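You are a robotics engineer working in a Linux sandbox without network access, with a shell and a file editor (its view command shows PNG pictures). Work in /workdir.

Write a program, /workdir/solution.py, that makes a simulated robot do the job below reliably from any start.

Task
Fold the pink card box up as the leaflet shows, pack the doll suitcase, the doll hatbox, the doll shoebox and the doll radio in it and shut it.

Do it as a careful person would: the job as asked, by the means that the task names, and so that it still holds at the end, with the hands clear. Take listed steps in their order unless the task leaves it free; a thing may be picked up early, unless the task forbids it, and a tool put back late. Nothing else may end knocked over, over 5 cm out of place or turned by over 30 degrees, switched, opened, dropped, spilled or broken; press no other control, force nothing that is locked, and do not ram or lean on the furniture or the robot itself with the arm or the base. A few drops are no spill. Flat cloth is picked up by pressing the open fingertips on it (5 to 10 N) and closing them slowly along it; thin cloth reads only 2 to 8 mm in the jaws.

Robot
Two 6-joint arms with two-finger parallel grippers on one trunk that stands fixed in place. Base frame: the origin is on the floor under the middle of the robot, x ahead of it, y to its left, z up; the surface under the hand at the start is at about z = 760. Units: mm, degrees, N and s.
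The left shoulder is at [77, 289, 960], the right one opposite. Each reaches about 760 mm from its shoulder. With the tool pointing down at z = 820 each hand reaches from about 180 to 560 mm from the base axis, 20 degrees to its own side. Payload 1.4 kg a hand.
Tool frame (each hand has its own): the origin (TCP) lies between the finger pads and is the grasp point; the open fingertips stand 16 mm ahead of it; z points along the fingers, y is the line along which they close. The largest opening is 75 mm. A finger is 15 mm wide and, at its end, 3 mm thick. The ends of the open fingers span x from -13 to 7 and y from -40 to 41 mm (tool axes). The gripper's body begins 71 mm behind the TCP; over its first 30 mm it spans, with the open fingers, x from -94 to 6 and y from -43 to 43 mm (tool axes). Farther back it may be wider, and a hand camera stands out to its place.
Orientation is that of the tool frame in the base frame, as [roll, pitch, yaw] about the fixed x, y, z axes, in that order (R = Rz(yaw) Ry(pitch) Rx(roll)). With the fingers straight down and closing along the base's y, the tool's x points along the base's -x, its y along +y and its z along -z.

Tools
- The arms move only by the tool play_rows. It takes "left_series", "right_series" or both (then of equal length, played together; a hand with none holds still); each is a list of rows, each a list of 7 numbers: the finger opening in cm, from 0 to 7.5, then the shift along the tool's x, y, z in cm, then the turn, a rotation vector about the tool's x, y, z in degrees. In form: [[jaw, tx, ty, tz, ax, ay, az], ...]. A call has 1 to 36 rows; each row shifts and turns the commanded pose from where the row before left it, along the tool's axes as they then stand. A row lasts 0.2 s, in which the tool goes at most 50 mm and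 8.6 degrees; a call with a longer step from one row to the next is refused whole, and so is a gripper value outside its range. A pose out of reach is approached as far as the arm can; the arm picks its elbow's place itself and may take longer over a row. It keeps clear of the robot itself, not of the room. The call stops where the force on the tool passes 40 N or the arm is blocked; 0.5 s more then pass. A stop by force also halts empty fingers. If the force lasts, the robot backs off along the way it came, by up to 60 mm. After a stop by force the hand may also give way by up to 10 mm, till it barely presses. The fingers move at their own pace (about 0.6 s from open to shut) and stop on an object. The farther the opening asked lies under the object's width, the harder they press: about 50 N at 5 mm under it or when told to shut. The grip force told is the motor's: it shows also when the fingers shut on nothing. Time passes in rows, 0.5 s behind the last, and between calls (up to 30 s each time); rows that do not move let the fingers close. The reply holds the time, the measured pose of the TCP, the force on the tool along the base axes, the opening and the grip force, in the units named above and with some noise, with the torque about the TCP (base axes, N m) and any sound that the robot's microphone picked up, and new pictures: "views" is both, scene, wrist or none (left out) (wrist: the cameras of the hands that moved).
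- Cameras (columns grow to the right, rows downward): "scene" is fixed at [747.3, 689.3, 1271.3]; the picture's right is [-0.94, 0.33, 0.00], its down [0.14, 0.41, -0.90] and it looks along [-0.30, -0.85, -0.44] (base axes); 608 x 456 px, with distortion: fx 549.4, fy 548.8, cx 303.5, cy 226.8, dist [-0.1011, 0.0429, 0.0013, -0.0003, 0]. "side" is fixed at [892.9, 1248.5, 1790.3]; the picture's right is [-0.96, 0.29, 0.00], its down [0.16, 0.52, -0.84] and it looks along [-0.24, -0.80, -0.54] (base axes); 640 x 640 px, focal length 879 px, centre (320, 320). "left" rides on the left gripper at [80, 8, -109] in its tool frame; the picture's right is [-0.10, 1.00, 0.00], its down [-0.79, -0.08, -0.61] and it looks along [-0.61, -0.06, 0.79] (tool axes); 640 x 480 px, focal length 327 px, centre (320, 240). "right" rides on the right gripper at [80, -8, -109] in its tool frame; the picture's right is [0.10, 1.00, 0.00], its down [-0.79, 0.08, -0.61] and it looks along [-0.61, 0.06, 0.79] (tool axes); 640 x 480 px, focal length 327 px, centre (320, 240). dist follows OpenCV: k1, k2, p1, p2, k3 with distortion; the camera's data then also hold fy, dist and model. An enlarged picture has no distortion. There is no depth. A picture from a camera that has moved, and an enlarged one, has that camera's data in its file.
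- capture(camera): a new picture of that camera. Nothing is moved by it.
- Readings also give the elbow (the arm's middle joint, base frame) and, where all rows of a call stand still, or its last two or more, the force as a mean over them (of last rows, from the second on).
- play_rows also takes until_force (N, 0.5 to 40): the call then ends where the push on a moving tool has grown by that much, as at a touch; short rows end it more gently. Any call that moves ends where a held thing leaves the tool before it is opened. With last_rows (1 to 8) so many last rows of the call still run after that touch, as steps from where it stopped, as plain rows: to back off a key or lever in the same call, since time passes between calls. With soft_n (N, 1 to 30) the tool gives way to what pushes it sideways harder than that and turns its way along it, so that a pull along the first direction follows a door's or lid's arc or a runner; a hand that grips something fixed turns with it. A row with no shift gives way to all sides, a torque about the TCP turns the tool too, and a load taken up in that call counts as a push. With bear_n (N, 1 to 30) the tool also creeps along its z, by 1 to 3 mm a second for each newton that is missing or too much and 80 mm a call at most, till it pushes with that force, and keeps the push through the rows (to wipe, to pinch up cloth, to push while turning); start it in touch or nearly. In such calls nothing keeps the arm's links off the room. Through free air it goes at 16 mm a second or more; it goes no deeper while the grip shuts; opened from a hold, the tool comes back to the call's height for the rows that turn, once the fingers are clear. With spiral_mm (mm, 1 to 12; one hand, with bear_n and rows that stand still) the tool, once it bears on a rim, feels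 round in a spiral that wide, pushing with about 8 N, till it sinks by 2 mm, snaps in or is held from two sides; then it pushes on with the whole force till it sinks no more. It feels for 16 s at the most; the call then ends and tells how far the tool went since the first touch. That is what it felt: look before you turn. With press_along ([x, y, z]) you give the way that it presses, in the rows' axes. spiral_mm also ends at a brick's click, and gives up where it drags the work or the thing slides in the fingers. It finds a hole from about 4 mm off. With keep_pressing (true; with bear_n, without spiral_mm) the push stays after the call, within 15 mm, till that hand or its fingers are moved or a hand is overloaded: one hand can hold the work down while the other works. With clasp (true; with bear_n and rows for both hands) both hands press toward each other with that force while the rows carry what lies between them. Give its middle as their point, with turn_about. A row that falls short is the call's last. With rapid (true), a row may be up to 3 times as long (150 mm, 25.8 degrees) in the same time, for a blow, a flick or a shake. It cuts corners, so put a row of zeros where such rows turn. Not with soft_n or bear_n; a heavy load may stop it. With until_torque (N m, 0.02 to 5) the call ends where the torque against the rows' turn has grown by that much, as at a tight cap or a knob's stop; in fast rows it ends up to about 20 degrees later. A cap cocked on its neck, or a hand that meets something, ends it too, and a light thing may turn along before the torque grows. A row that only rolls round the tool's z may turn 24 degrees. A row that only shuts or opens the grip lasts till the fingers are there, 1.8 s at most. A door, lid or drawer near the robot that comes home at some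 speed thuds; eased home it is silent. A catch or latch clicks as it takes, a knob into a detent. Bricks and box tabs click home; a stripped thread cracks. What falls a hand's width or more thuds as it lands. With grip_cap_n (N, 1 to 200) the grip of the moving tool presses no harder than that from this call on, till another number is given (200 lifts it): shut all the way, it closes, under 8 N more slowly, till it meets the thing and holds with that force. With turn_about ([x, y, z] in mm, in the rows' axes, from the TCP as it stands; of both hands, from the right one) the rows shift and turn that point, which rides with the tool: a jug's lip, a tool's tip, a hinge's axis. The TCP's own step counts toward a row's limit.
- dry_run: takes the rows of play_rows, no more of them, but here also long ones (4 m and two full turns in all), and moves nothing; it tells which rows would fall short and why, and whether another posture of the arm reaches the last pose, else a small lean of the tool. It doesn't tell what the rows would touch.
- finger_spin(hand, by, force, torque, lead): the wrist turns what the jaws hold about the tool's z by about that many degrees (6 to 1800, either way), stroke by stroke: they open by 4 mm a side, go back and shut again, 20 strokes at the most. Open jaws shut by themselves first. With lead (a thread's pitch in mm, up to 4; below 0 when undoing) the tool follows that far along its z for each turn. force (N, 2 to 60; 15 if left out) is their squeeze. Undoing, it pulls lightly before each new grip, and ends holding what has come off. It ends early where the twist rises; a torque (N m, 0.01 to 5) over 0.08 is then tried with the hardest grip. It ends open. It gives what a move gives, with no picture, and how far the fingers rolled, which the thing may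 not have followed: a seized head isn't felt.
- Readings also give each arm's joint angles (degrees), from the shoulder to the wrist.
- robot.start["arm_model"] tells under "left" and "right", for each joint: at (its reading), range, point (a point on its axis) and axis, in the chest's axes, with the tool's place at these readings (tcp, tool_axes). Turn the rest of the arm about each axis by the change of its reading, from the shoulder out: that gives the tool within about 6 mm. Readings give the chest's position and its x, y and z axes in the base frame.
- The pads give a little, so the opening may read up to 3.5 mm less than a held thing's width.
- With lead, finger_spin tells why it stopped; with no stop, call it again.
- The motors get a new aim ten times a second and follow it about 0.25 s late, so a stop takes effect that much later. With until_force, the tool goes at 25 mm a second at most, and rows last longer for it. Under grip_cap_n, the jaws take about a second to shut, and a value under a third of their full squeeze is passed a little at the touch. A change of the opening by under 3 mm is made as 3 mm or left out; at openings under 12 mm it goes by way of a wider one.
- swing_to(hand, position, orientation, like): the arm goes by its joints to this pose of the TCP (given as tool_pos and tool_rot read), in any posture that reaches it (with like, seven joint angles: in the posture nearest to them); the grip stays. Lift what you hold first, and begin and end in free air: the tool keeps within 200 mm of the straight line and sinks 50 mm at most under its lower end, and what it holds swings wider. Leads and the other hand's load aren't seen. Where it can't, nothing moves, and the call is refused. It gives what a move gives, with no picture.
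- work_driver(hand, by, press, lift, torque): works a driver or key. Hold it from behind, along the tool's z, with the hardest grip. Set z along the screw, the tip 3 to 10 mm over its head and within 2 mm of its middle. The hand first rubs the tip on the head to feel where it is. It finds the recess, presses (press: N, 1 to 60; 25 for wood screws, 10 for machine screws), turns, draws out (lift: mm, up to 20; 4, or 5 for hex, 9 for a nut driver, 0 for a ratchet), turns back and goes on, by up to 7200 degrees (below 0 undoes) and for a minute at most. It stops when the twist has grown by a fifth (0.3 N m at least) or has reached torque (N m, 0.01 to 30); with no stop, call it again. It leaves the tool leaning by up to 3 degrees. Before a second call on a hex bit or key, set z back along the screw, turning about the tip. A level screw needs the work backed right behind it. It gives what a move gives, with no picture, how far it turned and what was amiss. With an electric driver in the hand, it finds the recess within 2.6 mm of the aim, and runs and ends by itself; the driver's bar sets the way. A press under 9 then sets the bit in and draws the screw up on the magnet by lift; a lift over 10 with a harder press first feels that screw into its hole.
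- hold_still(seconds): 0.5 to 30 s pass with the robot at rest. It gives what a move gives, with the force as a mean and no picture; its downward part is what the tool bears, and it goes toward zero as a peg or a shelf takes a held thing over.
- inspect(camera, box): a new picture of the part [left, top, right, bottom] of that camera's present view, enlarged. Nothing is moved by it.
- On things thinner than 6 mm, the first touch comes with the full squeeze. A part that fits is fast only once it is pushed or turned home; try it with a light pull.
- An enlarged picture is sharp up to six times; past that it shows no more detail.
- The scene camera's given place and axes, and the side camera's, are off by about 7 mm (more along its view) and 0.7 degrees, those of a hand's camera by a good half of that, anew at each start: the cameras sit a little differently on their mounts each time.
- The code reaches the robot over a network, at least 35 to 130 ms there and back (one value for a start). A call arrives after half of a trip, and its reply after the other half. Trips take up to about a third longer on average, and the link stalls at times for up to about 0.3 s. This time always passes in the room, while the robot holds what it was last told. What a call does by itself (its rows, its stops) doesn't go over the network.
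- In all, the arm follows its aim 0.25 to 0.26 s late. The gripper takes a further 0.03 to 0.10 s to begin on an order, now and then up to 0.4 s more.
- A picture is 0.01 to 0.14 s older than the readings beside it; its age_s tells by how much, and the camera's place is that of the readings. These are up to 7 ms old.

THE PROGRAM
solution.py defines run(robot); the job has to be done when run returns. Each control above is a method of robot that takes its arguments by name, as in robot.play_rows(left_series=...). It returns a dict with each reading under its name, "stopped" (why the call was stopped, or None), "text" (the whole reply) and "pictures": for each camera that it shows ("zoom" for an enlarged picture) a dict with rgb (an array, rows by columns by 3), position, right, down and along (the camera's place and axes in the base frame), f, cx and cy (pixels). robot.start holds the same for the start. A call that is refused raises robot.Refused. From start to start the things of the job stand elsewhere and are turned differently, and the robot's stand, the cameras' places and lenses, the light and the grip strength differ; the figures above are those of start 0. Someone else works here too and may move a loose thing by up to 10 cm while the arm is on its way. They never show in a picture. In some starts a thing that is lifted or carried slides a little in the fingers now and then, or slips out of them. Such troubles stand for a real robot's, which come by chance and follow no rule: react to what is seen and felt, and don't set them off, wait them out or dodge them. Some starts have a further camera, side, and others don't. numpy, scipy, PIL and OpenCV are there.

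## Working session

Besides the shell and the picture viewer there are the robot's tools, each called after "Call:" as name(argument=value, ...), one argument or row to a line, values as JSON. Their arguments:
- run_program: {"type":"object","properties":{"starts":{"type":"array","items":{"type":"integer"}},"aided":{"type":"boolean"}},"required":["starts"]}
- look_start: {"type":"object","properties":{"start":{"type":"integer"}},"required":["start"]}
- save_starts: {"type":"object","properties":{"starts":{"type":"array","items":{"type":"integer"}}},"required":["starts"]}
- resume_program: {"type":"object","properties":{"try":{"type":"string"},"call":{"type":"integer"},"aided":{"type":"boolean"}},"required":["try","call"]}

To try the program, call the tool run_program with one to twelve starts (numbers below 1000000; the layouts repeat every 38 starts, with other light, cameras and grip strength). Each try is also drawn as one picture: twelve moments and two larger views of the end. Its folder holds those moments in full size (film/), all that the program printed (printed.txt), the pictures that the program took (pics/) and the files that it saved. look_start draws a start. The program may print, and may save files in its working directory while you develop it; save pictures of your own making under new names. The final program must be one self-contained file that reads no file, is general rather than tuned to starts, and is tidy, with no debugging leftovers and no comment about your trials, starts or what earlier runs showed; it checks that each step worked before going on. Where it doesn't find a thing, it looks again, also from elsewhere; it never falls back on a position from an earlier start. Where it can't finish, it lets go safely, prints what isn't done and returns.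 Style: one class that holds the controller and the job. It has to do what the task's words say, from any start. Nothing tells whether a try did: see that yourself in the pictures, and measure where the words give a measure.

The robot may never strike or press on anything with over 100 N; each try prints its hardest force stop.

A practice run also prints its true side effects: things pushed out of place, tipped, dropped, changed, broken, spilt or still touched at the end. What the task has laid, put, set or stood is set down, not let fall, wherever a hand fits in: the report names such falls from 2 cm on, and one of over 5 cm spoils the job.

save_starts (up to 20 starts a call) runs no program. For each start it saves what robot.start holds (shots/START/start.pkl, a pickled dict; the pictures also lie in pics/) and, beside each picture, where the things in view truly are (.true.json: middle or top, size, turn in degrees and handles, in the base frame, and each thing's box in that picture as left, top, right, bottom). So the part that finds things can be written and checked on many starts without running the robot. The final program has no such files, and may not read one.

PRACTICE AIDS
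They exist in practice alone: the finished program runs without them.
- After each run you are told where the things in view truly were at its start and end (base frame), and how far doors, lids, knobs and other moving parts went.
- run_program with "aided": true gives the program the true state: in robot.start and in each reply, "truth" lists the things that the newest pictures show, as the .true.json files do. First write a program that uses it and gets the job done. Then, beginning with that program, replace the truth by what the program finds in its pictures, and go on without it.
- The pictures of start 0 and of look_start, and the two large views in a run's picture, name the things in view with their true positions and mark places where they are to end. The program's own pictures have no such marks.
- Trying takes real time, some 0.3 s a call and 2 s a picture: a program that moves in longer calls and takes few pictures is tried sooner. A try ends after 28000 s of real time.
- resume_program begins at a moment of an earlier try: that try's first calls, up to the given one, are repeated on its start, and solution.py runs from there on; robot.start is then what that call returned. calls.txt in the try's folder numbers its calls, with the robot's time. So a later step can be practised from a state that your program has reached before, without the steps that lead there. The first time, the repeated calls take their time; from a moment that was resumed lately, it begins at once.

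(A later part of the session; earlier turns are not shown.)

```bash
cd /workdir/src; sed -n 457,918p c_job.py
```

```text
    def on_panel(self, name, y, gap=0., **creases):
        """A point over the middle of a panel's outer face, after changes of the creases."""
        turns, shifts = self.shape(**creases)
        return turns[NUMBER[name]] @ [0, y, -gap] + shifts[NUMBER[name]]

    def lid_move(self):
        """A move in which the shut fingertips go under the lid's end and lead it over, nearly shut."""
        axes, tips, lean, merit = self.prods(-Y, 5, 25, 9000)
        backs = np.linspace(self.angle('back'), 88, 5)
        back, lid, inward = np.array([(backs[0], self.angle('lid'), 22)] * 3 + [(a, max(self.angle('lid'), 10), 24) for a in backs[1:]] +
                                     [(90, 27, 32), (90, 40, 45), (90, 52, 58), (90, 62, 70)], float).T
        total = back + lid
        along, normal = np.c_[0 * back, cos(total), sin(total)], np.c_[0 * back, -sin(total), cos(total)]
        corner = 71.5 * Y + 1.5 * Z + 48 * np.c_[0 * back, cos(back), sin(back)] + 135.5 * along - 3.5 * normal
        corner[:2] += [(30 + 40 * max(cos(total[0] + self.angle('flap')), 0)) * Y + 15 * Z, 20 * Y]
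        slope = np.minimum(lean[:, None], 90 - total)
        shift = self.random.uniform(-25, 25, len(axes))
        places = corner - inward[:, None] * np.stack([0 * slope, sin(slope), cos(slope)], -1) + (np.outer(shift, X) - apply(axes, tips))[:, None]
        return SimpleNamespace(places=places, axes=axes[:, None], tip=tips, jaws=0 * back, merit=merit - .04 * abs(shift),
                               shapes=[self.shape(back=a, lid=b) for a, b in zip(back, lid)], touch=('lid', 'flap'), skip=(),
                               region=RIM, press=3 * Y - 13 * Z, forces=normal * (TORQUE / (135 - inward))[:, None])

    def tuck_move(self):
        """A move in which the upright fingers' face carries the flap's edge over the front wall."""
        axes, tips, lean, merit = (part[:2500] for part in self.prods(Y, 3, 10, 20000))
        rest = self.angle('flap')
        lid, flap = np.array([(62, rest)] * 3 + [(62, (2 * rest + 100) / 3), (63, (rest + 200) / 3), (65, 101)]).T
        shapes = [self.shape(back=89, lid=a, flap=b) for a, b in zip(lid, flap)]
        edges = np.array([self.on_panel('flap', 293.5, back=89, lid=a, flap=b) for a, b in zip(lid, flap)])
        edges[:2] += [-26 * Y + 15 * Z, -12 * Y]
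        shift = self.random.uniform(-30, 30, len(axes))
        places = edges + (np.outer(shift, X) + 12 * (np.outer(np.tan(np.radians(lean)), Y) - Z) - apply(axes, tips))[:, None]
        turns = np.array([turns[NUMBER['flap']] for turns, _ in shapes])
        forces = .8 * TORQUE / 40 * ((flap - rest) / (104 - rest))[:, None] * turns[:, :, 2] - 1.5 * turns[:, :, 1]
        return SimpleNamespace(places=places, axes=axes[:, None], tip=tips, jaws=0 * lid, shapes=shapes, forces=forces, lids=lid,
                               merit=merit - .04 * abs(shift) - .5 * np.maximum(lean - 16, 0), touch=('top', 'inner'), skip=('flap',))

    def shut_lid(self, moves, _):
        """One hand brings the lid over and presses on it. The other, which held the box until then, bends the
        flap in, so that it goes down behind the front wall. There it springs against the wall and holds the lid."""
        def on_lid(lid):
            return move.places[-1] + self.on_panel('lid', 185, back=90, lid=lid) - self.on_panel('lid', 185, back=90, lid=62)

        def pressing(lid, force):
            """The force on the lid that holds it against its crease and against a force on the flap's edge."""
            normal = self.shape(back=90, lid=lid)[0][NUMBER['lid']][:, 2]
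            push = normal * (.9 * TORQUE + 110 * force[2] + 15 * force[1]) / 65
            return push - max(force[1] + push[1], 0) * Y

        hand, move = self.arrange(moves)
        self.follow(hand, move.places[1], move.axes[1], tip=move.tip, step=8)
        self.follow(hand, move.places[2:], forces=move.forces[2:], tip=move.tip, step=6)
        self.x[CREASES], hold, self.hold = self.angles(back=90, lid=62), self.hold, None
        self.follow(hold.hand, hold.places[1] + [0 * Z, 8 * Z - 4 * Y, 25 * Z - 50 * Y], tip=hold.tip, step=7)
        other, tuck = self.arrange([self.tuck_move()], busy=hand)
        self.look(back=90, lid=62)
        self.follow(other, tuck.places[1], tip=tuck.tip, step=6)
        offset = 0
        for place, force, lid in list(zip(tuck.places, tuck.forces, tuck.lids))[2:]:
            self.follow(other, place + offset, forces=force, tip=tuck.tip)
            self.follow(hand, on_lid(lid), forces=pressing(lid, force), tip=move.tip)
            offset = self.lead(other, [place], [force], tuck.tip, offset=offset)
        force = force + 1.5 * Z
        self.follow(other, place + offset - 2 * Z, forces=force, tip=tuck.tip)
        lower = self.lead(hand, [on_lid(72), on_lid(80)], [pressing(72, force), pressing(80, force)], move.tip, along_force=True)
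        self.follow(other, [self.stay(other) + 8 * Z - 6 * Y, place + 30 * Z - 30 * Y], tip=tuck.tip, step=6)
        self.lead(hand, [on_lid(91)], [pressing(91, 2 * Z)], move.tip, offset=lower / 2, along_force=True)
        self.follow(hand, [self.stay(hand), on_lid(90) + 50 * Z], tip=move.tip, step=6)
        self.look(back=90, lid=90, flap=90)

    # ------------------------------------------------------------ packing

    def item_frame(self, name):
        """An item's axes and the middle of its foot, in the box frame."""
        (axes, origin), pose = self.box_frame(), self.items[name]
        return about(Z, pose[2] - self.x[2]), (np.r_[pose[:2], TABLE + pose[3]] - origin) @ axes

    def put(self, name, foot, yaw):
        """Takes it that an item stands at a pose of the box frame."""
        self.items[name] = np.r_[in_room(self.x[None, BOX], foot[None])[0, 0, :2], yaw + self.x[2], foot[2]]

    def packed(self, name):
        axes, foot = self.item_frame(name)
        points = (item_outline(name) @ axes.T + foot)[:, :2]
        return abs(np.clip(points, *STOWAGE) - points).max() < 5

    def picks(self, name, steepest, count=4000):
        """Moves in which a hand takes an item from where it lies. Their grips are tool poses in the item's frame, once
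        the fingers have turned it square."""
        (axes, foot), size, moves = self.item_frame(name), ITEMS[name][0], []
        for yaw, width, length in ((0, size[1], size[0]), (90, size[0], size[1])):
            yaws = self.random.uniform(0, 360, count) if name == 'hatbox' else yaw + self.random.choice([0., 180.], count)
            pitches = self.random.uniform(-steepest, steepest, count)
            rolls, skews = (self.random.uniform(-most, most, count) * self.random.random(count) for most in (11, max(steepest - 45, 0)))
            tools = about(Z, yaws) @ about(Y, pitches) @ about(X, rolls) @ DOWN
            heights = 3.5 + abs(sin(rolls)) * (width / 2 + 12) - apply(tools, foremost(tools, -Z))[:, 2]
            grips, turns = apply(tools, [1, 0, -9]) * [1, 1, 0] + np.outer(heights, Z), axes @ about(Z, skews)
            places = apply(turns[:, None], np.stack([grips + 35 * (Z - tools[..., 2]), grips], 1)) + foot
            moves.append(SimpleNamespace(
                places=places, axes=(turns @ tools)[:, None].repeat(2, 1), jaws=[min(width + 26, 75)] * 2, shapes=[self.shape()] * 2,
                merit=-.08 * abs(pitches) - .2 * abs(rolls) - .15 * abs(skews) - max(width - 50, 0) / 3, touch=(), skip=(name, 'low things'),
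                grip=grips, tool=tools, skew=skews, width=width))
        return moves

    def lays(self, name, steepest, feet, yaws, merit, count=1500, **more):
        """Moves that set an item down at one of some poses of the box frame, in a grip that can take it up."""
        moves = []
        for pick, hand in product(self.picks(name, steepest), SIDE):
            numbers, _, merits = self.options(hand, pick, 60)
            if len(numbers) and len(feet):
                which, pose = self.random.integers(len(numbers), size=count), self.random.integers(len(feet), size=count)
                grips, tools, turns = pick.grip[numbers[which]], pick.tool[numbers[which]], about(Z, yaws[pose])
                places = (apply(turns, grips) + feet[pose])[:, None] + [68 * Z, 0 * Z]
                moves.append(varied(pick, places=places, axes=(turns @ tools)[:, None], jaws=[pick.width + 12] * 2, hands=[hand],
                                    merit=merits[which] + merit[pose], grip=grips, tool=tools, skew=pick.skew[numbers[which]],
                                    foot=feet[pose], yaw=yaws[pose], wide=pick.jaws[0], item=name, **more))
        return moves

    def fetch_moves(self, name, count=3000):
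        """Moves that bring an item from afar to a bare place on the table, where it can be taken from above."""
        axes, origin = self.box_frame()
        bare = (self.table > 35) & (self.room_gaps(GROUND + 25 * Z) > 12)
        places, far = GROUND[bare], AFAR[bare]
        feet = (places - origin) @ axes
        room = np.linalg.norm(feet[:, None, :2] - card_points(self.shape())[::4, :2], axis=2).min(1)
        keep = self.random.choice(np.nonzero(room > 60)[0], count)
        merit = .1 * np.minimum(room, 90) - .04 * np.maximum(far - 520, 0) + .1 * np.minimum(self.table[cells(places[:, :2])], 60)
        return self.lays(name, 78, feet[keep], self.random.uniform(0, 360, count), merit[keep], anywhere=True)

    def pack_moves(self, name, count=6000):
        """Moves that set an item down in a free corner of the box."""
        feet = np.c_[self.random.uniform(*STOWAGE + [[15], [-15]], (count, 2)), np.full(count, 3.5)]
        yaws = 90 * self.random.integers(4, size=count) + self.random.normal(0, 12 if name != 'hatbox' else 45, count)
        points = item_outline(name) @ about(Z, -yaws) + feet[:, None]
        walls = np.minimum(points[..., :2] - STOWAGE[0], STOWAGE[1] - points[..., :2]).min(1)
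        others = [self.item_gap(other, in_room(self.x[None, BOX], points)[0]).min(1) for other in self.items if other != name]
        others = np.min(others, 0)
        good = (walls.min(1) > 0) & (others > 7)
        merit = .3 * np.minimum(others, 14) - .2 * abs(walls - 5).sum(1)
        return self.lays(name, 45, feet[good], yaws[good], merit[good]) or self.fetch_moves(name)

    def spot(self, name, hand):
        """Looks for an item near where it should be, and then everywhere."""
        views = [self.view(self.shoot(hand))]
        if not any(self.fit_item(name, views, self.items[name], reach) for reach in (45, 130)):
            self.seek(name)
            raise Moved(f'the {name} was not in its place')

    def seek(self, name):
        pictures = []
        for count in (2, 4, 6):
            pictures += self.survey(count)
            if self.find_items([name], pictures):
                return
        raise GivenUp(f"the {name} isn't to be seen")

    def carry(self, moves, _):
        """Takes an item up and sets it down elsewhere."""
        hand, move, q, _ = self.choose(moves)
        name, pose = move.item, self.items[move.item]

        def pick():
            axes, foot = self.item_frame(name)
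            axes = axes @ about(Z, move.skew)
            return np.array([move.grip + 35 * (Z - move.tool[:, 2]), move.grip]) @ axes.T + foot, axes @ move.tool

        def holding():
            return abs(self.opening(hand) - move.width) < 9

        def set_down(places, axes):
            self.follow(hand, places, axes, step=6)
            self.clamp(hand, move.jaws[1])
            self.follow(hand, places[0], step=8)

        self.unpin()
        places, axes = pick()
        self.bring({hand: (self.joints(hand, places[0], axes)[0], move.wide), OTHER[hand]: (PARK, 75)})
        for _ in range(2):
            self.spot(name, hand)
            if (abs(self.items[name] - pose)[:3] > [20, 20, 15]).any():
                raise Moved(f'the {name} has moved')
            places, axes = pick()
            self.follow(hand, places[0], axes, step=6)
        self.follow(hand, places[1], step=6)
        self.lead(hand, places[1:], [0 * Z], TIP)
        self.clamp(hand, 0, 14)
        if not holding():
            set_down(places, axes)
            self.spot(name, hand)
            raise Trouble(f'the fingers missed the {name}')
        try:
            self.follow(hand, [places[1] + 20 * Z, places[0]], step=7)
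            self.bring({hand: (q[0], 0)}, margin=20)
            self.confirm()
            set_down(move.places, move.axes)
        except Trouble:
            if holding():
                places, axes = pick()
                self.bring({hand: (self.joints(hand, places[0], axes)[0], 0)}, margin=20)
                set_down(places, axes)
            else:
                self.fallen.add(name)
                self.withdraw()
                self.seek(name)
            raise
        self.fallen.discard(name)
        self.put(name, move.foot, move.yaw)
        self.spot(name, hand)

    # ------------------------------------------------------------ making room

    def wall_grips(self, shapes):
        """Moves in which a hand takes the box by a wall that stands, and goes with it through these shapes."""
        walls = [('sideL', [(-128, -35), (-128, 35)], X, ()), ('sideR', [(128, -35), (128, 35)], -X, ()),
                 ('front', [(-60, -106), (60, -106)], Y, ('top', 'inner', 'earL', 'earR'))]
        return [self.grip(name, spots, inward, (-65, 65), shapes, skip=(name, *more))
                for name, spots, inward, more in walls if self.angle(name) > 70]

    def within_reach(self, poses, moves, count=90):
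        """For each hand and pose of the box, roughly how many variants of these moves it can do."""
        found = {hand: np.zeros(len(poses)) for hand in SIDE}
        for move in moves:
            keep, axes = self.random.permutation(len(move.merit))[:8 * count], np.broadcast_to(move.axes, move.places.shape + (3,))
            keys = np.unique(np.linspace(1, len(move.jaws) - 1, 4).round().astype(int))
            for k in keys:
                balls = hand_balls(round(move.jaws[k]))
                centres = move.places[keep, k, None] + balls[:, :3] @ np.swapaxes(axes[keep, k], 1, 2)
                gaps = self.card_gaps(centres, balls[:, 3] + LOOSE[:len(balls)], move.shapes[k], move.skip)
                keep = keep[np.min([gap + 4.5 * (name in move.touch) for name, gap in gaps.items()], 0) > 1.5]
            places, axes = move.places[keep[:count]], axes[keep[:count]]
            for hand in getattr(move, 'hands', SIDE):
                pose, number = np.indices((len(poses), len(places))).reshape(2, -1)
                for k in keys:
                    turns = about(Z, poses[:, 2])[pose]
                    place, tool = apply(turns, places[number, k]) + np.c_[poses[pose, :2], 0 * pose + TABLE], turns @ axes[number, k]
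                    good = inverse(hand, place, tool)[1] > 9
                    for *centre, radius in BULK:
                        good[good] = self.field[cells(place[good] + tool[good] @ centre)] > radius
                    pose, number = pose[good], number[good]
                found[hand] += np.bincount(pose, np.exp(.25 * move.merit[keep[number]]), len(poses))
        return found

    def chances(self, poses, moves):
        """For each pose of the box, a rough chance that the arms can do one of these moves."""
        def chance(count):
            return count / (count + 1.5)

        if not moves or hasattr(moves[0], 'anywhere'):
            return np.ones(len(poses))
        moving = self.within_reach(poses, moves)
        if not hasattr(moves[0], 'region'):
            return chance(moving['left'] + moving['right'])
        holding = self.within_reach(poses, self.holds(moves[0]), 50)
        return np.max([chance(moving[hand]) * chance(holding[OTHER[hand]]) for hand in SIDE], 0) * self.card_clear(poses, moves[0])

    def tilt(self):
        """With its front wall up, the box is slid on its front edge, so that the lid clears low things."""
        return 7 * (self.angle('front') > 70)

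    def ways(self):
        """A lattice of poses of the box, what it costs to slide it to each, and each one's room."""
        points, lifted = card_points(self.shape()), card_points(tilted(self.shape(), self.tilt()))
        middle = (points.max(0) + points.min(0)) / 2 * [1, 1, 0]
        steps = np.stack(np.meshgrid(np.arange(-16, 17) * 18., np.arange(-16, 17) * 18., np.arange(36) * 10., indexing='ij'), -1)
        poses = (self.x[BOX] + steps).reshape(-1, 3)
        poses[:, :2] += (about(Z, self.x[2]) @ middle - about(Z, poses[:, 2]) @ middle)[:, :2]
        origin = np.ravel_multi_index((16, 16, 0), steps.shape[:3])
        room, near = np.full(len(poses), -1.), np.arange(len(poses))
        hits = (self.room_gaps(in_room(self.x[None, BOX], lifted)) == 0).sum()
        for every in (23, 5, 1):
            near = near[(self.field[cells(in_room(poses[near], lifted[::every]))] == 0).sum(1) <= hits]
        gaps = self.room_gaps(in_room(poses[near], lifted))
        near, gaps = near[(gaps == 0).sum(1) <= hits], gaps[(gaps == 0).sum(1) <= hits]
        feet = in_room(poses[near], np.c_[PANELS['base'][3] * .8, np.zeros(4)])
        room[near] = np.minimum(gaps.min(1) - (gaps == 0).sum(1), self.table[cells(feet[..., :2])].min(1))
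        grips = sum(self.within_reach(poses[near], self.wall_grips([]), 40).values())
        toll = np.full(len(poses), np.inf)
        toll[near] = (np.maximum(22 - room[near], 0) / 5) ** 3 + 12 / (grips + .01)
        toll, cost = toll.reshape(steps.shape[:3]), np.full(steps.shape[:3], np.inf)
        cost.flat[origin], strides = 0, np.linalg.norm(np.indices((3, 3, 3)) - 1, axis=0)
        for _ in range(45):
            cost = np.minimum(cost, ndimage.grey_erosion(cost, structure=-strides, mode='wrap') + toll)
        return poses, cost

    def make_room(self, groups):
        """Slides the box to a pose in which a step of the first group can be done, and as many later steps as may be."""
        self.unpin()
        poses, cost = self.ways()
        near = np.nonzero((cost.ravel() < 900) & (cost.ravel() > 0))[0]
        points = in_room(poses[near], card_points(self.shape()))
        room = np.minimum(self.room_gaps(points).min(1), self.table[cells(points[..., :2])].min(1) + 15)
        merit, chance, job = np.minimum(room, 30) / 15 - cost.flat[near] / 60, np.minimum(room / 8, 1), self.supposing()
        for group in groups:
            keep = np.argsort(-merit - 6 * chance)[:1200]
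            near, merit, chance = near[keep], merit[keep], chance[keep]
            if chance.max(initial=0) < .05:
                break
            for rank, row in enumerate(-np.sort([-job.chances(poses[near], step.moves(job)) for step in group], 0)):
                chance = chance * row
                merit = merit + chance + (np.log(chance + 1e-9) if group is groups[0] and rank == 0 else 0)
            job = job.supposing(**{name: angle for step in group for name, angle in step.after.items()})
        best = 0, None
        for _ in range(min(10, len(near))):
            node = near[merit.argmax()]
            best = max(best, (self.supposing(poses[node]).steps_in_reach(groups), node), key=lambda pair: pair[0])
            if best[0] >= min(sum(map(len, groups)), (chance > .3).sum() * 99 + len(groups[0])):
                break
            merit -= 3 * np.exp(-(((poses[near] - poses[node]) / [40, 40, 15]) ** 2).sum(1))
        if not best[0]:
            raise Trouble('the box has no place where the arms reach it')
        self.slide(poses[self.way_back(cost, best[1])])

    def steps_in_reach(self, groups):
        """How many steps can be done in a row where the box stands."""
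        job, count = self, 0
        for group in groups:
            able = [job.can(step) for step in group]
            count += sum(able)
            if not all(able):
                break
            job = job.supposing(**{name: angle for step in group for name, angle in step.after.items()})
        return count

    def can(self, step):
        try:
            return bool(self.choose(step.moves(self)))
        except OutOfReach:
            return False

    @staticmethod
    def way_back(cost, node):
        """The lattice's poses on the cheapest way to one of them."""
        way, moves = [node], np.indices((3, 3, 3)).reshape(3, -1) - 1
        while cost.flat[way[0]] > 0:
            around = np.ravel_multi_index(np.array(np.unravel_index(way[0], cost.shape))[:, None] + moves, cost.shape, mode='wrap')
            way.insert(0, around[np.where(around == way[0], np.inf, cost.flat[around] + np.linalg.norm(moves, axis=0)).argmin()])
        return way[1:]

    def shift_box(self, pose):
        """Takes it that the box has come to a pose, with the items in it."""
        frames = {name: self.item_frame(name) for name in self.items if self.packed(name)}
        self.x[BOX] = pose
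        for name, (axes, foot) in frames.items():
            self.put(name, foot, atan2(axes[1, 0], axes[0, 0]))

    def slide(self, poses):
        """Slides the box through poses on the table, as far as one grip goes at a time."""
        while len(poses):
            (axes, origin), frames = self.box_frame(), self.shape()
            steps = [(np.eye(3), 0 * Z)] + [(axes.T @ new, (place - origin) @ axes) for new, place in map(self.box_frame, poses)]

            def grips(count):
                shapes = [(step, tilted(frames, self.tilt())) for step in steps[:count + 1]] + [(steps[count], frames)]
                return self.wall_grips([(swing @ turns, shifts @ swing.T + shift) for (swing, shift), (turns, shifts) in shapes])

            reached = [np.cumprod(self.joints(hand, move.places[:500], move.axes[:500])[1] > 9, 1).sum(1) - 3
                       for move in grips(len(poses)) for hand in SIDE]
            for count in range(np.clip(np.sort(np.ravel(reached))[-15], 1, len(poses)), 0, -1):
                try:
                    hand, move = self.arrange(grips(count))
                    break
                except OutOfReach:
                    continue
            else:
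                raise Trouble('no hand can slide the box on')
            self.take(hand, move)
            self.follow(hand, move.places[2:], move.axes[2:], step=8)
            self.shift_box(poses[count - 1])
            poses = poses[count:]
            self.let_go(hand)
            self.doubt(BOX, [8, 8, 3])
            self.look()

    # ------------------------------------------------------------ the job

    def steps(self):
        """The job, in groups of steps. The steps of a group may be taken in any order."""
        def fold(name, least, rest, moves, action, **more):
            def done():
                step.passed = self.angle(name) >= (.75 * least if step.passed else least)
                return step.passed

            step = SimpleNamespace(**dict(name=name, done=done, after={name: rest}, moves=moves, action=action, tries=0, passed=False) | more)
            return step

        def side(name):
            return fold(name, 76, 90, lambda job: [job.edge_stroke(name, 48.1, (-40, 40), 176, MIDDLE, 32)], self.fold_flat)

        def ear(name):
            return fold(name, 78, 90, lambda job: [job.ear_move(name)], self.fold_ear)

        def wing(name, left, right):
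            return fold(name, 75, 90, lambda job: [job.edge_stroke(name, 40, (182, 220), 176, ((left, 150), (right, 225)), 9)],
                        self.fold_flat)

        def pack(name):
            return SimpleNamespace(name=name, done=lambda: self.packed(name) and name not in self.fallen, after={},
                                   moves=lambda job: job.pack_moves(name), action=self.carry, tries=0)

        front = fold('front', 4, 8, lambda job: job.tipping_moves(42 + 8 * front.tries), self.break_front)
        roll = fold('inner', 75, 90, lambda job: [job.roll_move()], self.roll_front, after=dict(front=90, top=90, inner=90))
        tabs = fold('tabs', 0, 0, lambda job: [job.tab_move()], self.press_tabs, after={}, done=lambda: self.clicks > 1)
        flap = fold('flap', 42, 55, lambda job: [job.edge_stroke('flap', 40.3, (-40, 40), 108 + 8 * flap.tries, ((-45, 125), (45, 190)), 0)],
                    self.fold_flat)
        back = fold('back', 14, 28, lambda job: job.back_moves(), self.break_back)
        lid = fold('lid', 84, 90, lambda job: [job.lid_move()], self.shut_lid)
        return [[side('sideL'), side('sideR')], [ear('rearL'), ear('rearR'), ear('earL'), ear('earR')], [front], [roll], [tabs],
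                [wing('wingL', -25, 70), wing('wingR', -70, 25), flap], [back], [pack(name) for name in ITEMS], [lid]]

    def advance(self, groups):
        """Takes a step of the first group, or moves the box so that one can be taken."""
        for step in 3 * sorted(groups[0], key=lambda step: step.tries):
            if step.tries == 4:
                raise GivenUp(f'the {step.name} did not come right')
            with suppress(OutOfReach):
                self.trace('STEP', step.name)
                step.action(step.moves(self), step.tries)
                step.tries += 1
                if step.done():
                    self.failed = {hand: [] for hand in SIDE}
                return
        self.make_room(groups)

    def withdraw(self):
        """Lets go and lifts the hands off the work."""
        hold, self.hold = self.hold, None
        for hand in sorted(SIDE, key=lambda hand: bool(hold) and hand == hold.hand):
            if self.tool(hand)[0][2] < 90:
                with suppress(Stopped):
                    self.follow(hand, self.stay(hand))
                    place, axes = self.tool(hand)
                    if not hold or hand != hold.hand:
                        self.clamp(hand, min(self.opening(hand) + 18, 75))
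                    self.follow(hand, [place + 12 * (Z - axes[:, 2]), place + 60 * Z - 25 * axes[:, 2]], step=7)

    def work(self):
        """Takes the steps until all are done. One that has come undone is taken again."""
        def to_do():
            return [left for group in groups if (left := [step for step in group if not step.done()])]

        groups, troubles = [], 0
        try:
            self.look_around()
            groups = self.steps()
            for _ in range(70):
                if not to_do() or troubles > 8:
                    break
                try:
                    self.advance(to_do())
                except Trouble as trouble:
                    print(trouble)
                    troubles += not isinstance(trouble, Moved)
                    self.withdraw()
                    self.look()
        except (GivenUp, Trouble) as trouble:
            print(trouble)
            self.withdraw()
        with suppress(Trouble):
            self.unpin()
            self.bring({hand: (PARK, 75) for hand in SIDE})
        left = [step.name for group in to_do() for step in group] if groups else ['everything']
        print('not done: ' + ', '.join(left) if left else 'the box is folded, packed and shut')
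```

```bash
cd /workdir/src; sed -n 238,257p c_job.py; sed -n 1,400p b_core.py
```

```text
            self.lead(hand, move.places[6:], .7 * forces[4:], tip, move.jaws[6:])
        clear = move.places[8] + 30 * move.out
        self.follow(hand, [*move.places[:7:-1], clear, clear + 30 * Z], move.axes[1], tip=tip, step=7)
        self.look(**{move.name: 90 if move.squash else 55})

    def lead(self, hand, places, forces, tip, jaws=None, offset=0, along_force=False):
        """Leads the tool through places against a load that is only roughly known. Gives the offset that it took."""
        axes = self.tool(hand, self.goal[hand])[1]
        for k, (place, force) in enumerate(zip(places, forces)):
            for _ in range(3):
                self.follow(hand, place + offset, jaws=None if jaws is None else jaws[k], forces=force, tip=tip, step=3)
                miss = place + axes @ tip - self.point(hand, tip)
                if along_force:
                    miss = unit(force) * (miss @ unit(force))
                self.trace('miss', miss)
                offset = offset + .8 * np.clip(miss, -10, 10)
                if np.linalg.norm(miss) < (3 if k == len(places) - 1 else 8):
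                    break
        return offset



# The estimate: the box's x, y and yaw; its creases; for each arm the joint offsets, the camera's mount and the
# foot's place; each fixed camera's error; and the play of the joints in the newest picture.
BOX, CREASES = np.arange(3), np.arange(3, 18)
ARM = {'left': np.arange(18, 35), 'right': np.arange(35, 52)}
FIXED = {'scene': np.arange(52, 58), 'side': np.arange(58, 64)}
PLAY = np.arange(64, 70)
PARK = np.array([-10, -22, 92, 75, 90, 0.])
PLAY_SPREAD = np.array([.12, .06, .06, .1, .1, .1])


class GivenUp(Exception):
    """The job can't be finished."""


class Trouble(Exception):
    """A step can't be done."""


class OutOfReach(Trouble):
    """A step can't be done where the box stands."""


class Stopped(Trouble):
    """A move was stopped on its way."""


class Moved(Trouble):
    """A thing isn't where a step was planned for."""


class BoxJob:
    def __init__(self, robot):
        self.robot, self.reply = robot, robot.start
        self.random = np.random.default_rng(0)
        self.x = np.zeros(70)
        spread = np.r_[15, 15, 2, [.2] * 15, ([2] * 6 + [4, 4, 9] + [.5] * 3 + [5, 5, 3, .2, .2]) * 2,
                       [7, 7, 12, .7, .7, .7] * 2, PLAY_SPREAD]
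        self.P = np.diag(spread ** 2)
        self.aim = {hand: forward(hand, self.reading(hand)) for hand in SIDE}
        self.goal = {hand: self.reading(hand) for hand in SIDE}
        self.jaw = {hand: 75.0 for hand in SIDE}
        self.drag = {hand: np.array([.25, .55, .5, .38, .38, .35]) for hand in SIDE}
        self.force = {hand: np.zeros(3) for hand in SIDE}
        self.failed = {hand: [] for hand in SIDE}
        self.field, self.table, self.hold = distance_field(np.where(AFAR > 310, 300, 0)), None, None
        self.items, self.white, self.fixed, self.fallen, self.clicks = {}, {}, {}, set(), 0

    # ------------------------------------------------------------ where things are

    def reading(self, hand):
        return np.array(self.reply[hand + '_joint angles'], float)[[0, 1, 3, 4, 5, 6]]

    def opening(self, hand):
        return float(self.reply[hand + '_grip_width'])

    def angle(self, name):
        return self.x[CREASES[NUMBER[name]]]

    def angles(self, **changes):
        angles = self.x[CREASES]
        for name, angle in changes.items():
            angles[NUMBER[name]] = angle
        return angles

    def shape(self, anchor='base', **changes):
        """The panels' frames after these changes of the creases, if one panel stays where it is."""
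        (turns, shifts), (old_turns, old_shifts) = panel_frames(self.angles(**changes)), panel_frames(self.angles())
        k = NUMBER[anchor]
        back = old_turns[k] @ turns[k].T
        return back @ turns, (shifts - shifts[k]) @ back.T + old_shifts[k]

    def supposing(self, pose=None, **creases):
        """A stand-in for planning, in which the box has another pose or shape."""
        job = copy(self)
        job.x, job.P, job.items, job.hold = self.x.copy(), self.P.copy(), dict(self.items), None
        job.x[CREASES] = self.angles(**creases)
        job.shift_box(self.x[BOX] if pose is None else pose)
        return job

    def box_frame(self, x=None):
        x = self.x if x is None else x
        return about(Z, x[2]), np.array([x[0], x[1], TABLE])

    def arm_frame(self, hand, x=None):
        """Turn and shift from the frame in which an arm's joints are reckoned to the box frame."""
        x = self.x if x is None else x
        axes, origin = self.box_frame(x)
        error = x[ARM[hand]]
        tilt = turn([*error[15:], 0])
        return axes.T @ tilt, axes.T @ (arm_foot(hand) - tilt @ arm_foot(hand) + error[12:15] - origin)

    def tool(self, hand, q=None, x=None):
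        """The tool's true place and axes in the box frame, at these joint readings."""
        x = self.x if x is None else x
        axes, shift = self.arm_frame(hand, x)
        place, tool = forward(hand, (self.reading(hand) if q is None else q) + x[ARM[hand][:6]])
        return place @ axes.T + shift, axes @ tool

    def point(self, hand, tip):
        """Where a point of the tool is, in the box frame."""
        place, axes = self.tool(hand)
        return place + axes @ tip

    def joints(self, hand, place, tool):
        """The joint readings that put the tool at poses of the box frame, and the room left in reach."""
        axes, shift = self.arm_frame(hand)
        q, room = inverse(hand, (place - shift) @ axes, axes.T @ tool)
        q = q - self.x[ARM[hand][:6]]
        return q, np.minimum(room, joint_room(q))

    def mount(self, hand, x):
        axes, place = MOUNT[hand]
        return axes @ turn(x[ARM[hand][9:12]]), place + axes @ x[ARM[hand][6:9]]

    def camera(self, picture, x):
        """A picture's camera in the box frame."""
        name = picture['name']
        if name in SIDE:
            place, tool = self.tool(name, picture['joints'][name] + x[PLAY], x)
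            axes, offset = self.mount(name, x)
            return tool @ axes, place + tool @ offset
        (axes, place), (box, origin) = picture['told'], self.box_frame(x)
        return box.T @ axes @ turn(x[FIXED[name][3:]]), box.T @ (place + axes @ x[FIXED[name][:3]] - origin)

    def arm_balls(self, hand, q, opening):
        """Centres (box frame) and radii of the balls that outline an arm."""
        axes, shift = self.arm_frame(hand)
        place, tool, points, directions = chain(hand, q + self.x[ARM[hand][:6]])
        balls, (links, radii) = hand_balls(round(opening)), link_balls(points, directions, SIDE[hand])
        centres = np.concatenate([place[..., None, :] + balls[:, :3] @ np.swapaxes(tool, -1, -2), links], -2)
        return centres @ axes.T + shift, np.r_[balls[:, 3], radii]

    # ------------------------------------------------------------ seeing

    def shoot(self, name, box=None):
        if box is None:
            return self.develop(name, self.robot.capture(camera=name)['pictures'][name])
        return self.develop(name, self.robot.inspect(camera=name, box=[int(v) for v in box])['pictures']['zoom'])

    def develop(self, name, picture):
        image = cv2.GaussianBlur(picture['rgb'].astype(np.float32), (0, 0), .6)
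        if name not in self.white:
            self.white[name] = white_of(image)
        return dict(picture, name=name, image=np.float32(image / self.white[name]), told=told_camera(picture),
                    joints={hand: self.reading(hand) for hand in SIDE},
                    openings={hand: self.opening(hand) for hand in SIDE})

    def arm_mask(self, picture, x):
        """The pixels that the arms may cover."""
        axes, eye = self.camera(picture, x)
        mask = np.zeros(picture['rgb'].shape[:2], np.uint8)
        for hand in SIDE:
            q, opening = picture['joints'][hand], picture['openings'][hand]
            place, tool = self.tool(hand, q, x)
            own = hand == picture['name']
            for side in (1, -1):
                seen = (finger_points(side, opening) @ tool.T + place - eye) @ axes
                for piece in np.concatenate([seen[:-1], seen[1:]], 1):
                    if piece[:, 2].min() > 10:
                        cv2.fillConvexPoly(mask, cv2.convexHull(np.int32(project(picture, piece))), 1)
            centres, radii = self.arm_balls(hand, q, opening)
            for centre, radius in zip((centres - eye) @ axes, radii):
                if radius > 0 and centre[2] > 2 * radius and not (own and radius > 15):
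                    cv2.circle(mask, np.int32(project(picture, centre)).tolist(),
                               int(1.3 * radius * picture['f'] / centre[2]), 1, -1)
        return cv2.dilate(mask, np.ones((9, 9), np.uint8))

    def view(self, picture):
        """A picture with its camera in the base frame, the pixels that the arms leave free and those of the card."""
        (axes, eye), (box, origin) = self.camera(picture, self.x), self.box_frame()
        view = SimpleNamespace(picture=picture, image=picture['image'], axes=box @ axes, eye=origin + box @ eye,
                               free=self.arm_mask(picture, self.x) == 0)
        return varied(view, card=grown(silhouette(view, card_points(self.shape()) @ box.T + origin, CARD[:, 0]), 3))

    def card_cover(self, views, pose, angles):
        return cover(views, in_room(np.array([pose]), card_points(panel_frames(angles)))[0], CARD[:, 0])

    def find_box(self, pictures):
        """Finds the box anywhere on the table. Gives its likeliest pose, the likeliest that is turned the other
        way round, and the area of card that bears them out."""
        views = [self.view(picture) for picture in pictures]
        masks = [card_colour(view.image) for view in views]
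        votes = ndimage.gaussian_filter(matches(views, masks) ** 2, 12)
        spot, angles = GROUND[np.unravel_index(votes.argmax(), votes.shape)], self.angles()
        views = [weighed(view, 2 * mask - 1, spot, 4) for view, mask in zip(views, masks)]
        starts = [np.r_[(spot - about(Z, yaw) @ card_points(self.shape()).mean(0))[:2], yaw] for yaw in range(0, 360, 30)]
        fits = [climb(lambda pose: self.card_cover(views, pose, angles), start, [24, 24, 12], 1) for start in starts]
        fits = sorted((climb(lambda pose: self.card_cover(views, pose, angles), pose, [6, 6, 3], 2) for _, pose in fits),
                      key=lambda fit: -fit[0])
        area, best = fits[0]
        return [best] + [pose for _, pose in fits if cos(pose[2] - best[2]) < 0][:1], area

    def settle(self, poses, pictures):
        """Studies pictures with the box near each of some poses in turn, and keeps the estimate that fits them best."""
        trials = []
        for job in map(self.supposing, poses):
            job.forget(BOX, [15, 15, 2])
            order = sorted(pictures, key=lambda picture: (picture['name'] in FIXED, job.card_shown(picture)), reverse=True)
            trials.append((sum(max(job.study(picture, tries=6), 0) for picture in order), job))
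        self.trace('settle', [(round(a), j.x[BOX]) for a, j in trials])
        job = max(trials, key=lambda trial: trial[0])[1]
        self.x, self.P, self.items = job.x, job.P, job.items

    def find_items(self, names, pictures):
        """Finds items by their colours and sizes, and tells whether all are there. Things that lie together are preferred."""
        views, scores = [self.view(picture) for picture in pictures], {}
        for name in names:
            votes = matches(views, [grown(tinted(view.image, ITEMS[name][1], view.card), 3, -3) > 0 for view in views])
            scores[name] = ndimage.gaussian_filter(votes, 2) - 2 * ndimage.gaussian_filter(votes, 9)
        company = sum(grown(score.clip(0), 28) for score in scores.values())
        company *= self.table is None or self.field[..., 5] > 0
        spots = {name: GROUND[np.unravel_index((score * company).argmax(), score.shape)] for name, score in scores.items()}
        return all([self.fit_item(name, views, np.r_[spot[:2], 0, 4]) for name, spot in spots.items()])

    def screened(self, view, place):
        """The pixels of a view that show panels nearer than a place of the base frame."""
        (turns, shifts), (axes, origin) = self.shape(), self.box_frame()
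        sides = ((((np.array([view.eye, place]) - origin) @ axes)[:, None] - shifts) * turns[:, :, 2]).sum(-1)
        nearer = (sides.prod(0) < 0)[CARD[:, 0].astype(int)]
        return silhouette(view, in_room(self.x[None, BOX], card_points((turns, shifts))[nearer])[0], CARD[nearer, 0])

    def fit_item(self, name, views, pose, reach=45):
        """Fits an item to its colour and to the edges of its top near a pose, and tells whether it is there."""
        middle, shown = np.r_[pose[:2], TABLE + pose[3] + 9], []
        around = middle + reach * np.array([[cos(a), sin(a), z] for a in range(0, 360, 30) for z in (-.3, .3)])
        for view in views:
            coloured = grown(tinted(view.image, ITEMS[name][1], view.card) & silhouette(view, around, 0 * around[:, 0]), -1, 1) > 0
            blobs = cv2.findContours(np.uint8(grown(coloured, 6)), cv2.RETR_EXTERNAL, cv2.CHAIN_APPROX_SIMPLE)[0]
            if blobs:
                coloured &= cv2.fillPoly(0 * np.uint8(coloured), [max(blobs, key=cv2.contourArea)], 1) > 0
                filled = cv2.fillConvexPoly(0 * np.uint8(coloured), cv2.convexHull(np.int32(np.argwhere(coloured)[:, ::-1])), 1)
                view = varied(view, free=view.free & ~self.screened(view, middle))
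                light = np.log(view.image + 25)
                edges = np.minimum(np.linalg.norm(grown(light, 1) - grown(light, -1), axis=2), .2) * view.free
                edges = cv2.GaussianBlur(edges, (0, 0), view.picture['f'] / np.linalg.norm(view.eye - middle))
                shown.append(varied(weighed(view, 1.4 * filled - .4, middle, 1), edges=edges))
        if max((view.weights.clip(0).sum() for view in shown), default=0) < 400:
            return False

        def score(place):
            points = item_points(name, np.r_[place, pose[3]])
            return cover(shown, points, 0 * points[:, 0]) + \
                sum(5000 * sample(view.edges, project(view.picture, (points[None, 1::2] - view.eye) @ view.axes)).mean() for view in shown)

        start = max((np.r_[pose[:2] + step, 0] for step in product(np.arange(25 - reach, reach - 24, 10), repeat=2)), key=score)
        _, place = max((climb(score, start + yaw * Z, [8, 8, 16], 3) for yaw in pose[2] + np.arange(-45, 91, 45)), key=lambda fit: fit[0])
        self.items[name] = np.r_[place[:2], pose[2] + (name != 'hatbox') * ((place[2] - pose[2] + 90) % 180 - 90), pose[3]]
        return True

    def map_room(self, pictures):
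        """Finds the bare table top around the flat blank, and how high the things on it may reach."""
        views, blank = [self.view(picture) for picture in pictures], in_room(self.x[None, BOX], card_points(self.shape()))[0]
        layers, marks = [], []
        for view in views:
            light = np.log(cv2.GaussianBlur(view.image, (0, 0), .8) + 25)
            card = grown(view.card * card_colour(view.image), 4)
            busy = (np.linalg.norm(grown(light, 1) - grown(light, -1), axis=2) > .13) | (np.ptp(light, axis=2) > .22)
            layers.append(np.dstack([view.free, view.free * grown(busy & view.free & (card == 0), 9, -9, 2)]))
            grey = light.mean(2)
            wires = grown(grey - cv2.medianBlur(cv2.medianBlur(grey, 5), 5), 2)
            mark = lookup(view, np.dstack([view.free, grown(grey, 2) - grown(grey, -2), wires]), GROUND + 2 * Z)
            mark = np.ma.array(mark, mask=np.repeat(mark[..., :1] < .99, 3, 2))
            marks.append(mark - np.percentile(mark.compressed().reshape(-1, 3), 30, axis=0))
        heights, solid = 0, True
        for z in range(0, 280, 10):
            count = cv2.GaussianBlur(sum(lookup(view, layer, GROUND + z * Z) for view, layer in zip(views, layers)), (0, 0), 1)
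            solid = solid & (count[..., 1] > .7 * count[..., 0] - .3)
            heights = np.where(solid, 1.1 * z + 22, heights)
        card = np.zeros(heights.shape)
        card[cells(blank[:, :2])] = 1
        card = grown(card, 4, -4)
        heights = grown(heights * (card == 0), 4, -4) * grown(heights > 0, 4, -6, 2) * (card == 0)
        items = np.min([np.linalg.norm(GROUND[..., :2] - pose[:2], axis=-1) for pose in self.items.values()], 0)
        self.field = distance_field(np.min([heights, 12 + 4 * np.maximum(items - 80, 0), np.where(AFAR > 310, 330, 70)], 0))
        _, edges, wires = np.moveaxis(np.ma.median(np.ma.array(marks), 0).filled(1), -1, 0)
        marked = (grown(ndimage.gaussian_filter(edges, .7) > .02, -1, 1) > 0) | (edges > .07) | (ndimage.gaussian_filter(wires, .7) > .005)
        patches = ndimage.label(grown(~marked & (grown(card, 3) == 0), -2, 2))[0]
        beside = in_room(self.x[None, BOX], np.array([(x, y, 0) for x in (-180, 180) for y in range(-40, 260, 10)], float))[0]
        bare = np.isin(patches, patches[cells(beside[:, :2])]) & (patches > 0)
        self.table = inside((bare | (grown(card, 5) > 0)) & (heights == 0))

    def edge_marks(self, picture, x, reach, mask):
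        """Finds the card's cut edges near where the estimate x puts them."""
        axes, eye = self.camera(picture, x)
        frames = panel_frames(x[CREASES])
        k = EDGES[:, 0].astype(int)
        turns, shifts = frames[0][k], frames[1][k]
        normal = turns[:, :, 2]
        facing = (normal * unit(eye - apply(turns, np.c_[EDGES[:, 1:3], 0 * k + 1.5]) - shifts)).sum(1)
        flat = np.c_[EDGES[:, 1:3], np.where(facing > 0, 3., 0.)]
        points, outward = apply(turns, flat) + shifts, apply(turns[:, :, :2], EDGES[:, 3:5])

        def pixel(p):
            return project(picture, (p - eye) @ axes)

        at = pixel(points)
        along = unit(pixel(points + np.cross(normal, outward)) - at)
        across = np.c_[along[:, 1], -along[:, 0]]
        across *= np.sign((across * (pixel(points + outward) - at)).sum(1))[:, None]
        cut = ((pixel(points - 3 * normal * np.sign(facing)[:, None]) - at) * across).sum(1)
        use = (abs(facing) > .2) & ((points - eye) @ axes[:, 2] > 30) & (at > 3).all(1) & \
              (at < np.array(mask.shape[::-1]) - 4).all(1)
        use &= ~card_between(frames, eye, points - 2 * outward, k) & ~card_between(frames, eye, points, k)
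        use &= (cut > 1.5) | (k == 0) | ~card_between(frames, eye, points + 2.5 * outward, k, 9)
        use[use] = mask[at[use, 1].astype(int), at[use, 0].astype(int)] == 0
        if not use.any():
            return None
        k, flat, at, along, across = k[use], flat[use], at[use], along[use], across[use]
        steps = np.arange(-reach - 4, reach + 4.01, .5)
        grid = at[:, None] + steps[:, None] * across[:, None]
        colour = sum(sample(picture['image'], grid + j * along[:, None]) for j in (-1, 0, 1)) / 3
        pink = colour[..., 0] - colour[..., 1]
        fall, inside = pink[:, 6:-10] - pink[:, 10:-6], pink[:, 2:-14]
        good = (inside > .14 * colour[:, 2:-14, 0]) & (inside > 14) & \
               (np.minimum(pink[:, 11:-5], pink[:, 13:-3]) < .72 * inside) & (sample(mask, grid)[:, 12:-4] == 0)
        score = np.where(good, fall / np.maximum(inside, 1), 0)
        peak = (score >= np.roll(score, 1, 1)) & (score > np.roll(score, -1, 1)) & (score > .16)
        peak[:, [0, -1]] = False
        weight = np.where(peak, np.minimum(score, .4) * np.exp(-.5 * (steps[8:-8] / (.8 * reach)) ** 2), 0)
        found, best = weight.max(1) > 0, np.clip(weight.argmax(1), 1, fall.shape[1] - 2)
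        a, b, c = (fall[np.arange(len(k)), best + j] for j in (-1, 0, 1))
        offset = steps[8:-8][best] + .5 * np.clip(.5 * (a - c) / np.minimum(a - 2 * b + c, -1e-6), -1, 1)
        return dict(panel=k[found], flat=flat[found], across=across[found], sought=k,
                    pixel=(at + offset[:, None] * across)[found])

    def edge_misses(self, picture, x, marks):
        """How far the estimate x misses the marks, in pixels, and how that changes with x."""
        axes, eye = self.camera(picture, x)
        turns, shifts = panel_frames(x[CREASES])
        k = marks['panel']
        points = apply(turns[k], marks['flat']) + shifts[k]

        def miss(p):
            return ((project(picture, (p - eye) @ axes) - marks['pixel']) * marks['across']).sum(1)

        misses = miss(points)
        slope = np.stack([miss(points + .01 * e) - misses for e in (X, Y, Z)], 1) / .01
        by_camera = -np.c_[slope, np.radians(np.cross(points - eye, slope))]
        name = picture['name']
        free = np.r_[BOX, ARM[name], PLAY] if name in SIDE else np.r_[BOX, FIXED[name]]
        J = np.zeros((len(k), len(x)))
        for i in free:
            moved_axes, moved_eye = self.camera(picture, x + .01 * (np.arange(len(x)) == i))
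            change = moved_axes @ axes.T
            J[:, i] = by_camera @ np.r_[moved_eye - eye, np.degrees(change[[2, 0, 1], [1, 2, 0]])] / .01
        for j, (_, point, axis, *_) in enumerate(PANELS.values()):
            swing = np.cross(turns[j] @ axis, points - turns[j] @ point - shifts[j])
            J[:, CREASES[j]] = np.radians((slope * swing).sum(1)) * CARRIED[k, j]
        return misses, J

    def fit(self, picture, x, reaches, mask):
        """Fits the estimate to a picture, beginning at x. Gives a score, the estimate, its information and the marks."""
        known = np.linalg.inv(self.P)
        for reach in reaches:
            marks = self.edge_marks(picture, x, reach, mask)
            if marks is None or len(marks['panel']) < 8:
                return -np.inf, x, known, None
            misses, J = self.edge_misses(picture, x, marks)
            for scale in np.maximum(.6, reach / np.array([3, 5, 7, 9])):
                weight = .25 / (1 + (misses / scale) ** 2) ** 2 / scale ** 2
                information = known + J.T * weight @ J
                step = -np.linalg.solve(information, J.T @ (weight * misses) + known @ (x - self.x))
                x, misses = x + step, misses + J @ step
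        marks['misses'] = misses
        return np.exp(-misses ** 2).sum() - (x - self.x) @ known @ (x - self.x), x, information, marks

    def study(self, picture, tries=1):
        """Takes a picture's edges into the estimate, and tells how well they fit."""
        self.forget(PLAY, PLAY_SPREAD)
        self.x[PLAY] = 0
        mask = self.arm_mask(picture, self.x)
        starts = [self.x] + list(self.random.multivariate_normal(self.x, self.P * .6, tries - 1))
        reaches = (20, 12, 6, 3, 3) if tries > 1 else (10, 6, 3, 3)
        score, x, information, marks = max((self.fit(picture, x, reaches, mask) for x in starts), key=lambda fit: fit[0])
        if marks is not None:
            self.x, self.P = x, np.linalg.inv(information)
        return score

    def study_fingers(self, hand, pictures):
        """The open fingertips, which stay dark in all of a hand's own pictures, tell where its camera sits."""
        pictures = [picture for picture in pictures if picture['name'] == hand]
        bright = np.sort([picture['rgb'].max(2) for picture in pictures], 0)[-2]
        for side in (1, -1):
            def pixel(x):
                axes, place = self.mount(hand, x)
                return project(pictures[0], ([7, side * (pictures[0]['openings'][hand] / 2 + 1.3), 13.2] - place) @ axes)

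            tip = fingertip(bright, pixel(0 * self.x) + [0, 4])
            if tip is not None:
                self.measure(lambda x: pixel(x) - tip, ARM[hand][6:12], .5)

    def measure(self, miss, free, spread):
        """Takes a measurement into the estimate, unless it is too unlikely."""
        misses = np.atleast_1d(miss(self.x))
        J = np.zeros((len(misses), len(self.x)))
        for i in free:
            J[:, i] = (miss(self.x + .01 * (np.arange(len(self.x)) == i)) - misses) / .01
        expected = J @ self.P @ J.T + spread ** 2 * np.eye(len(misses))
```

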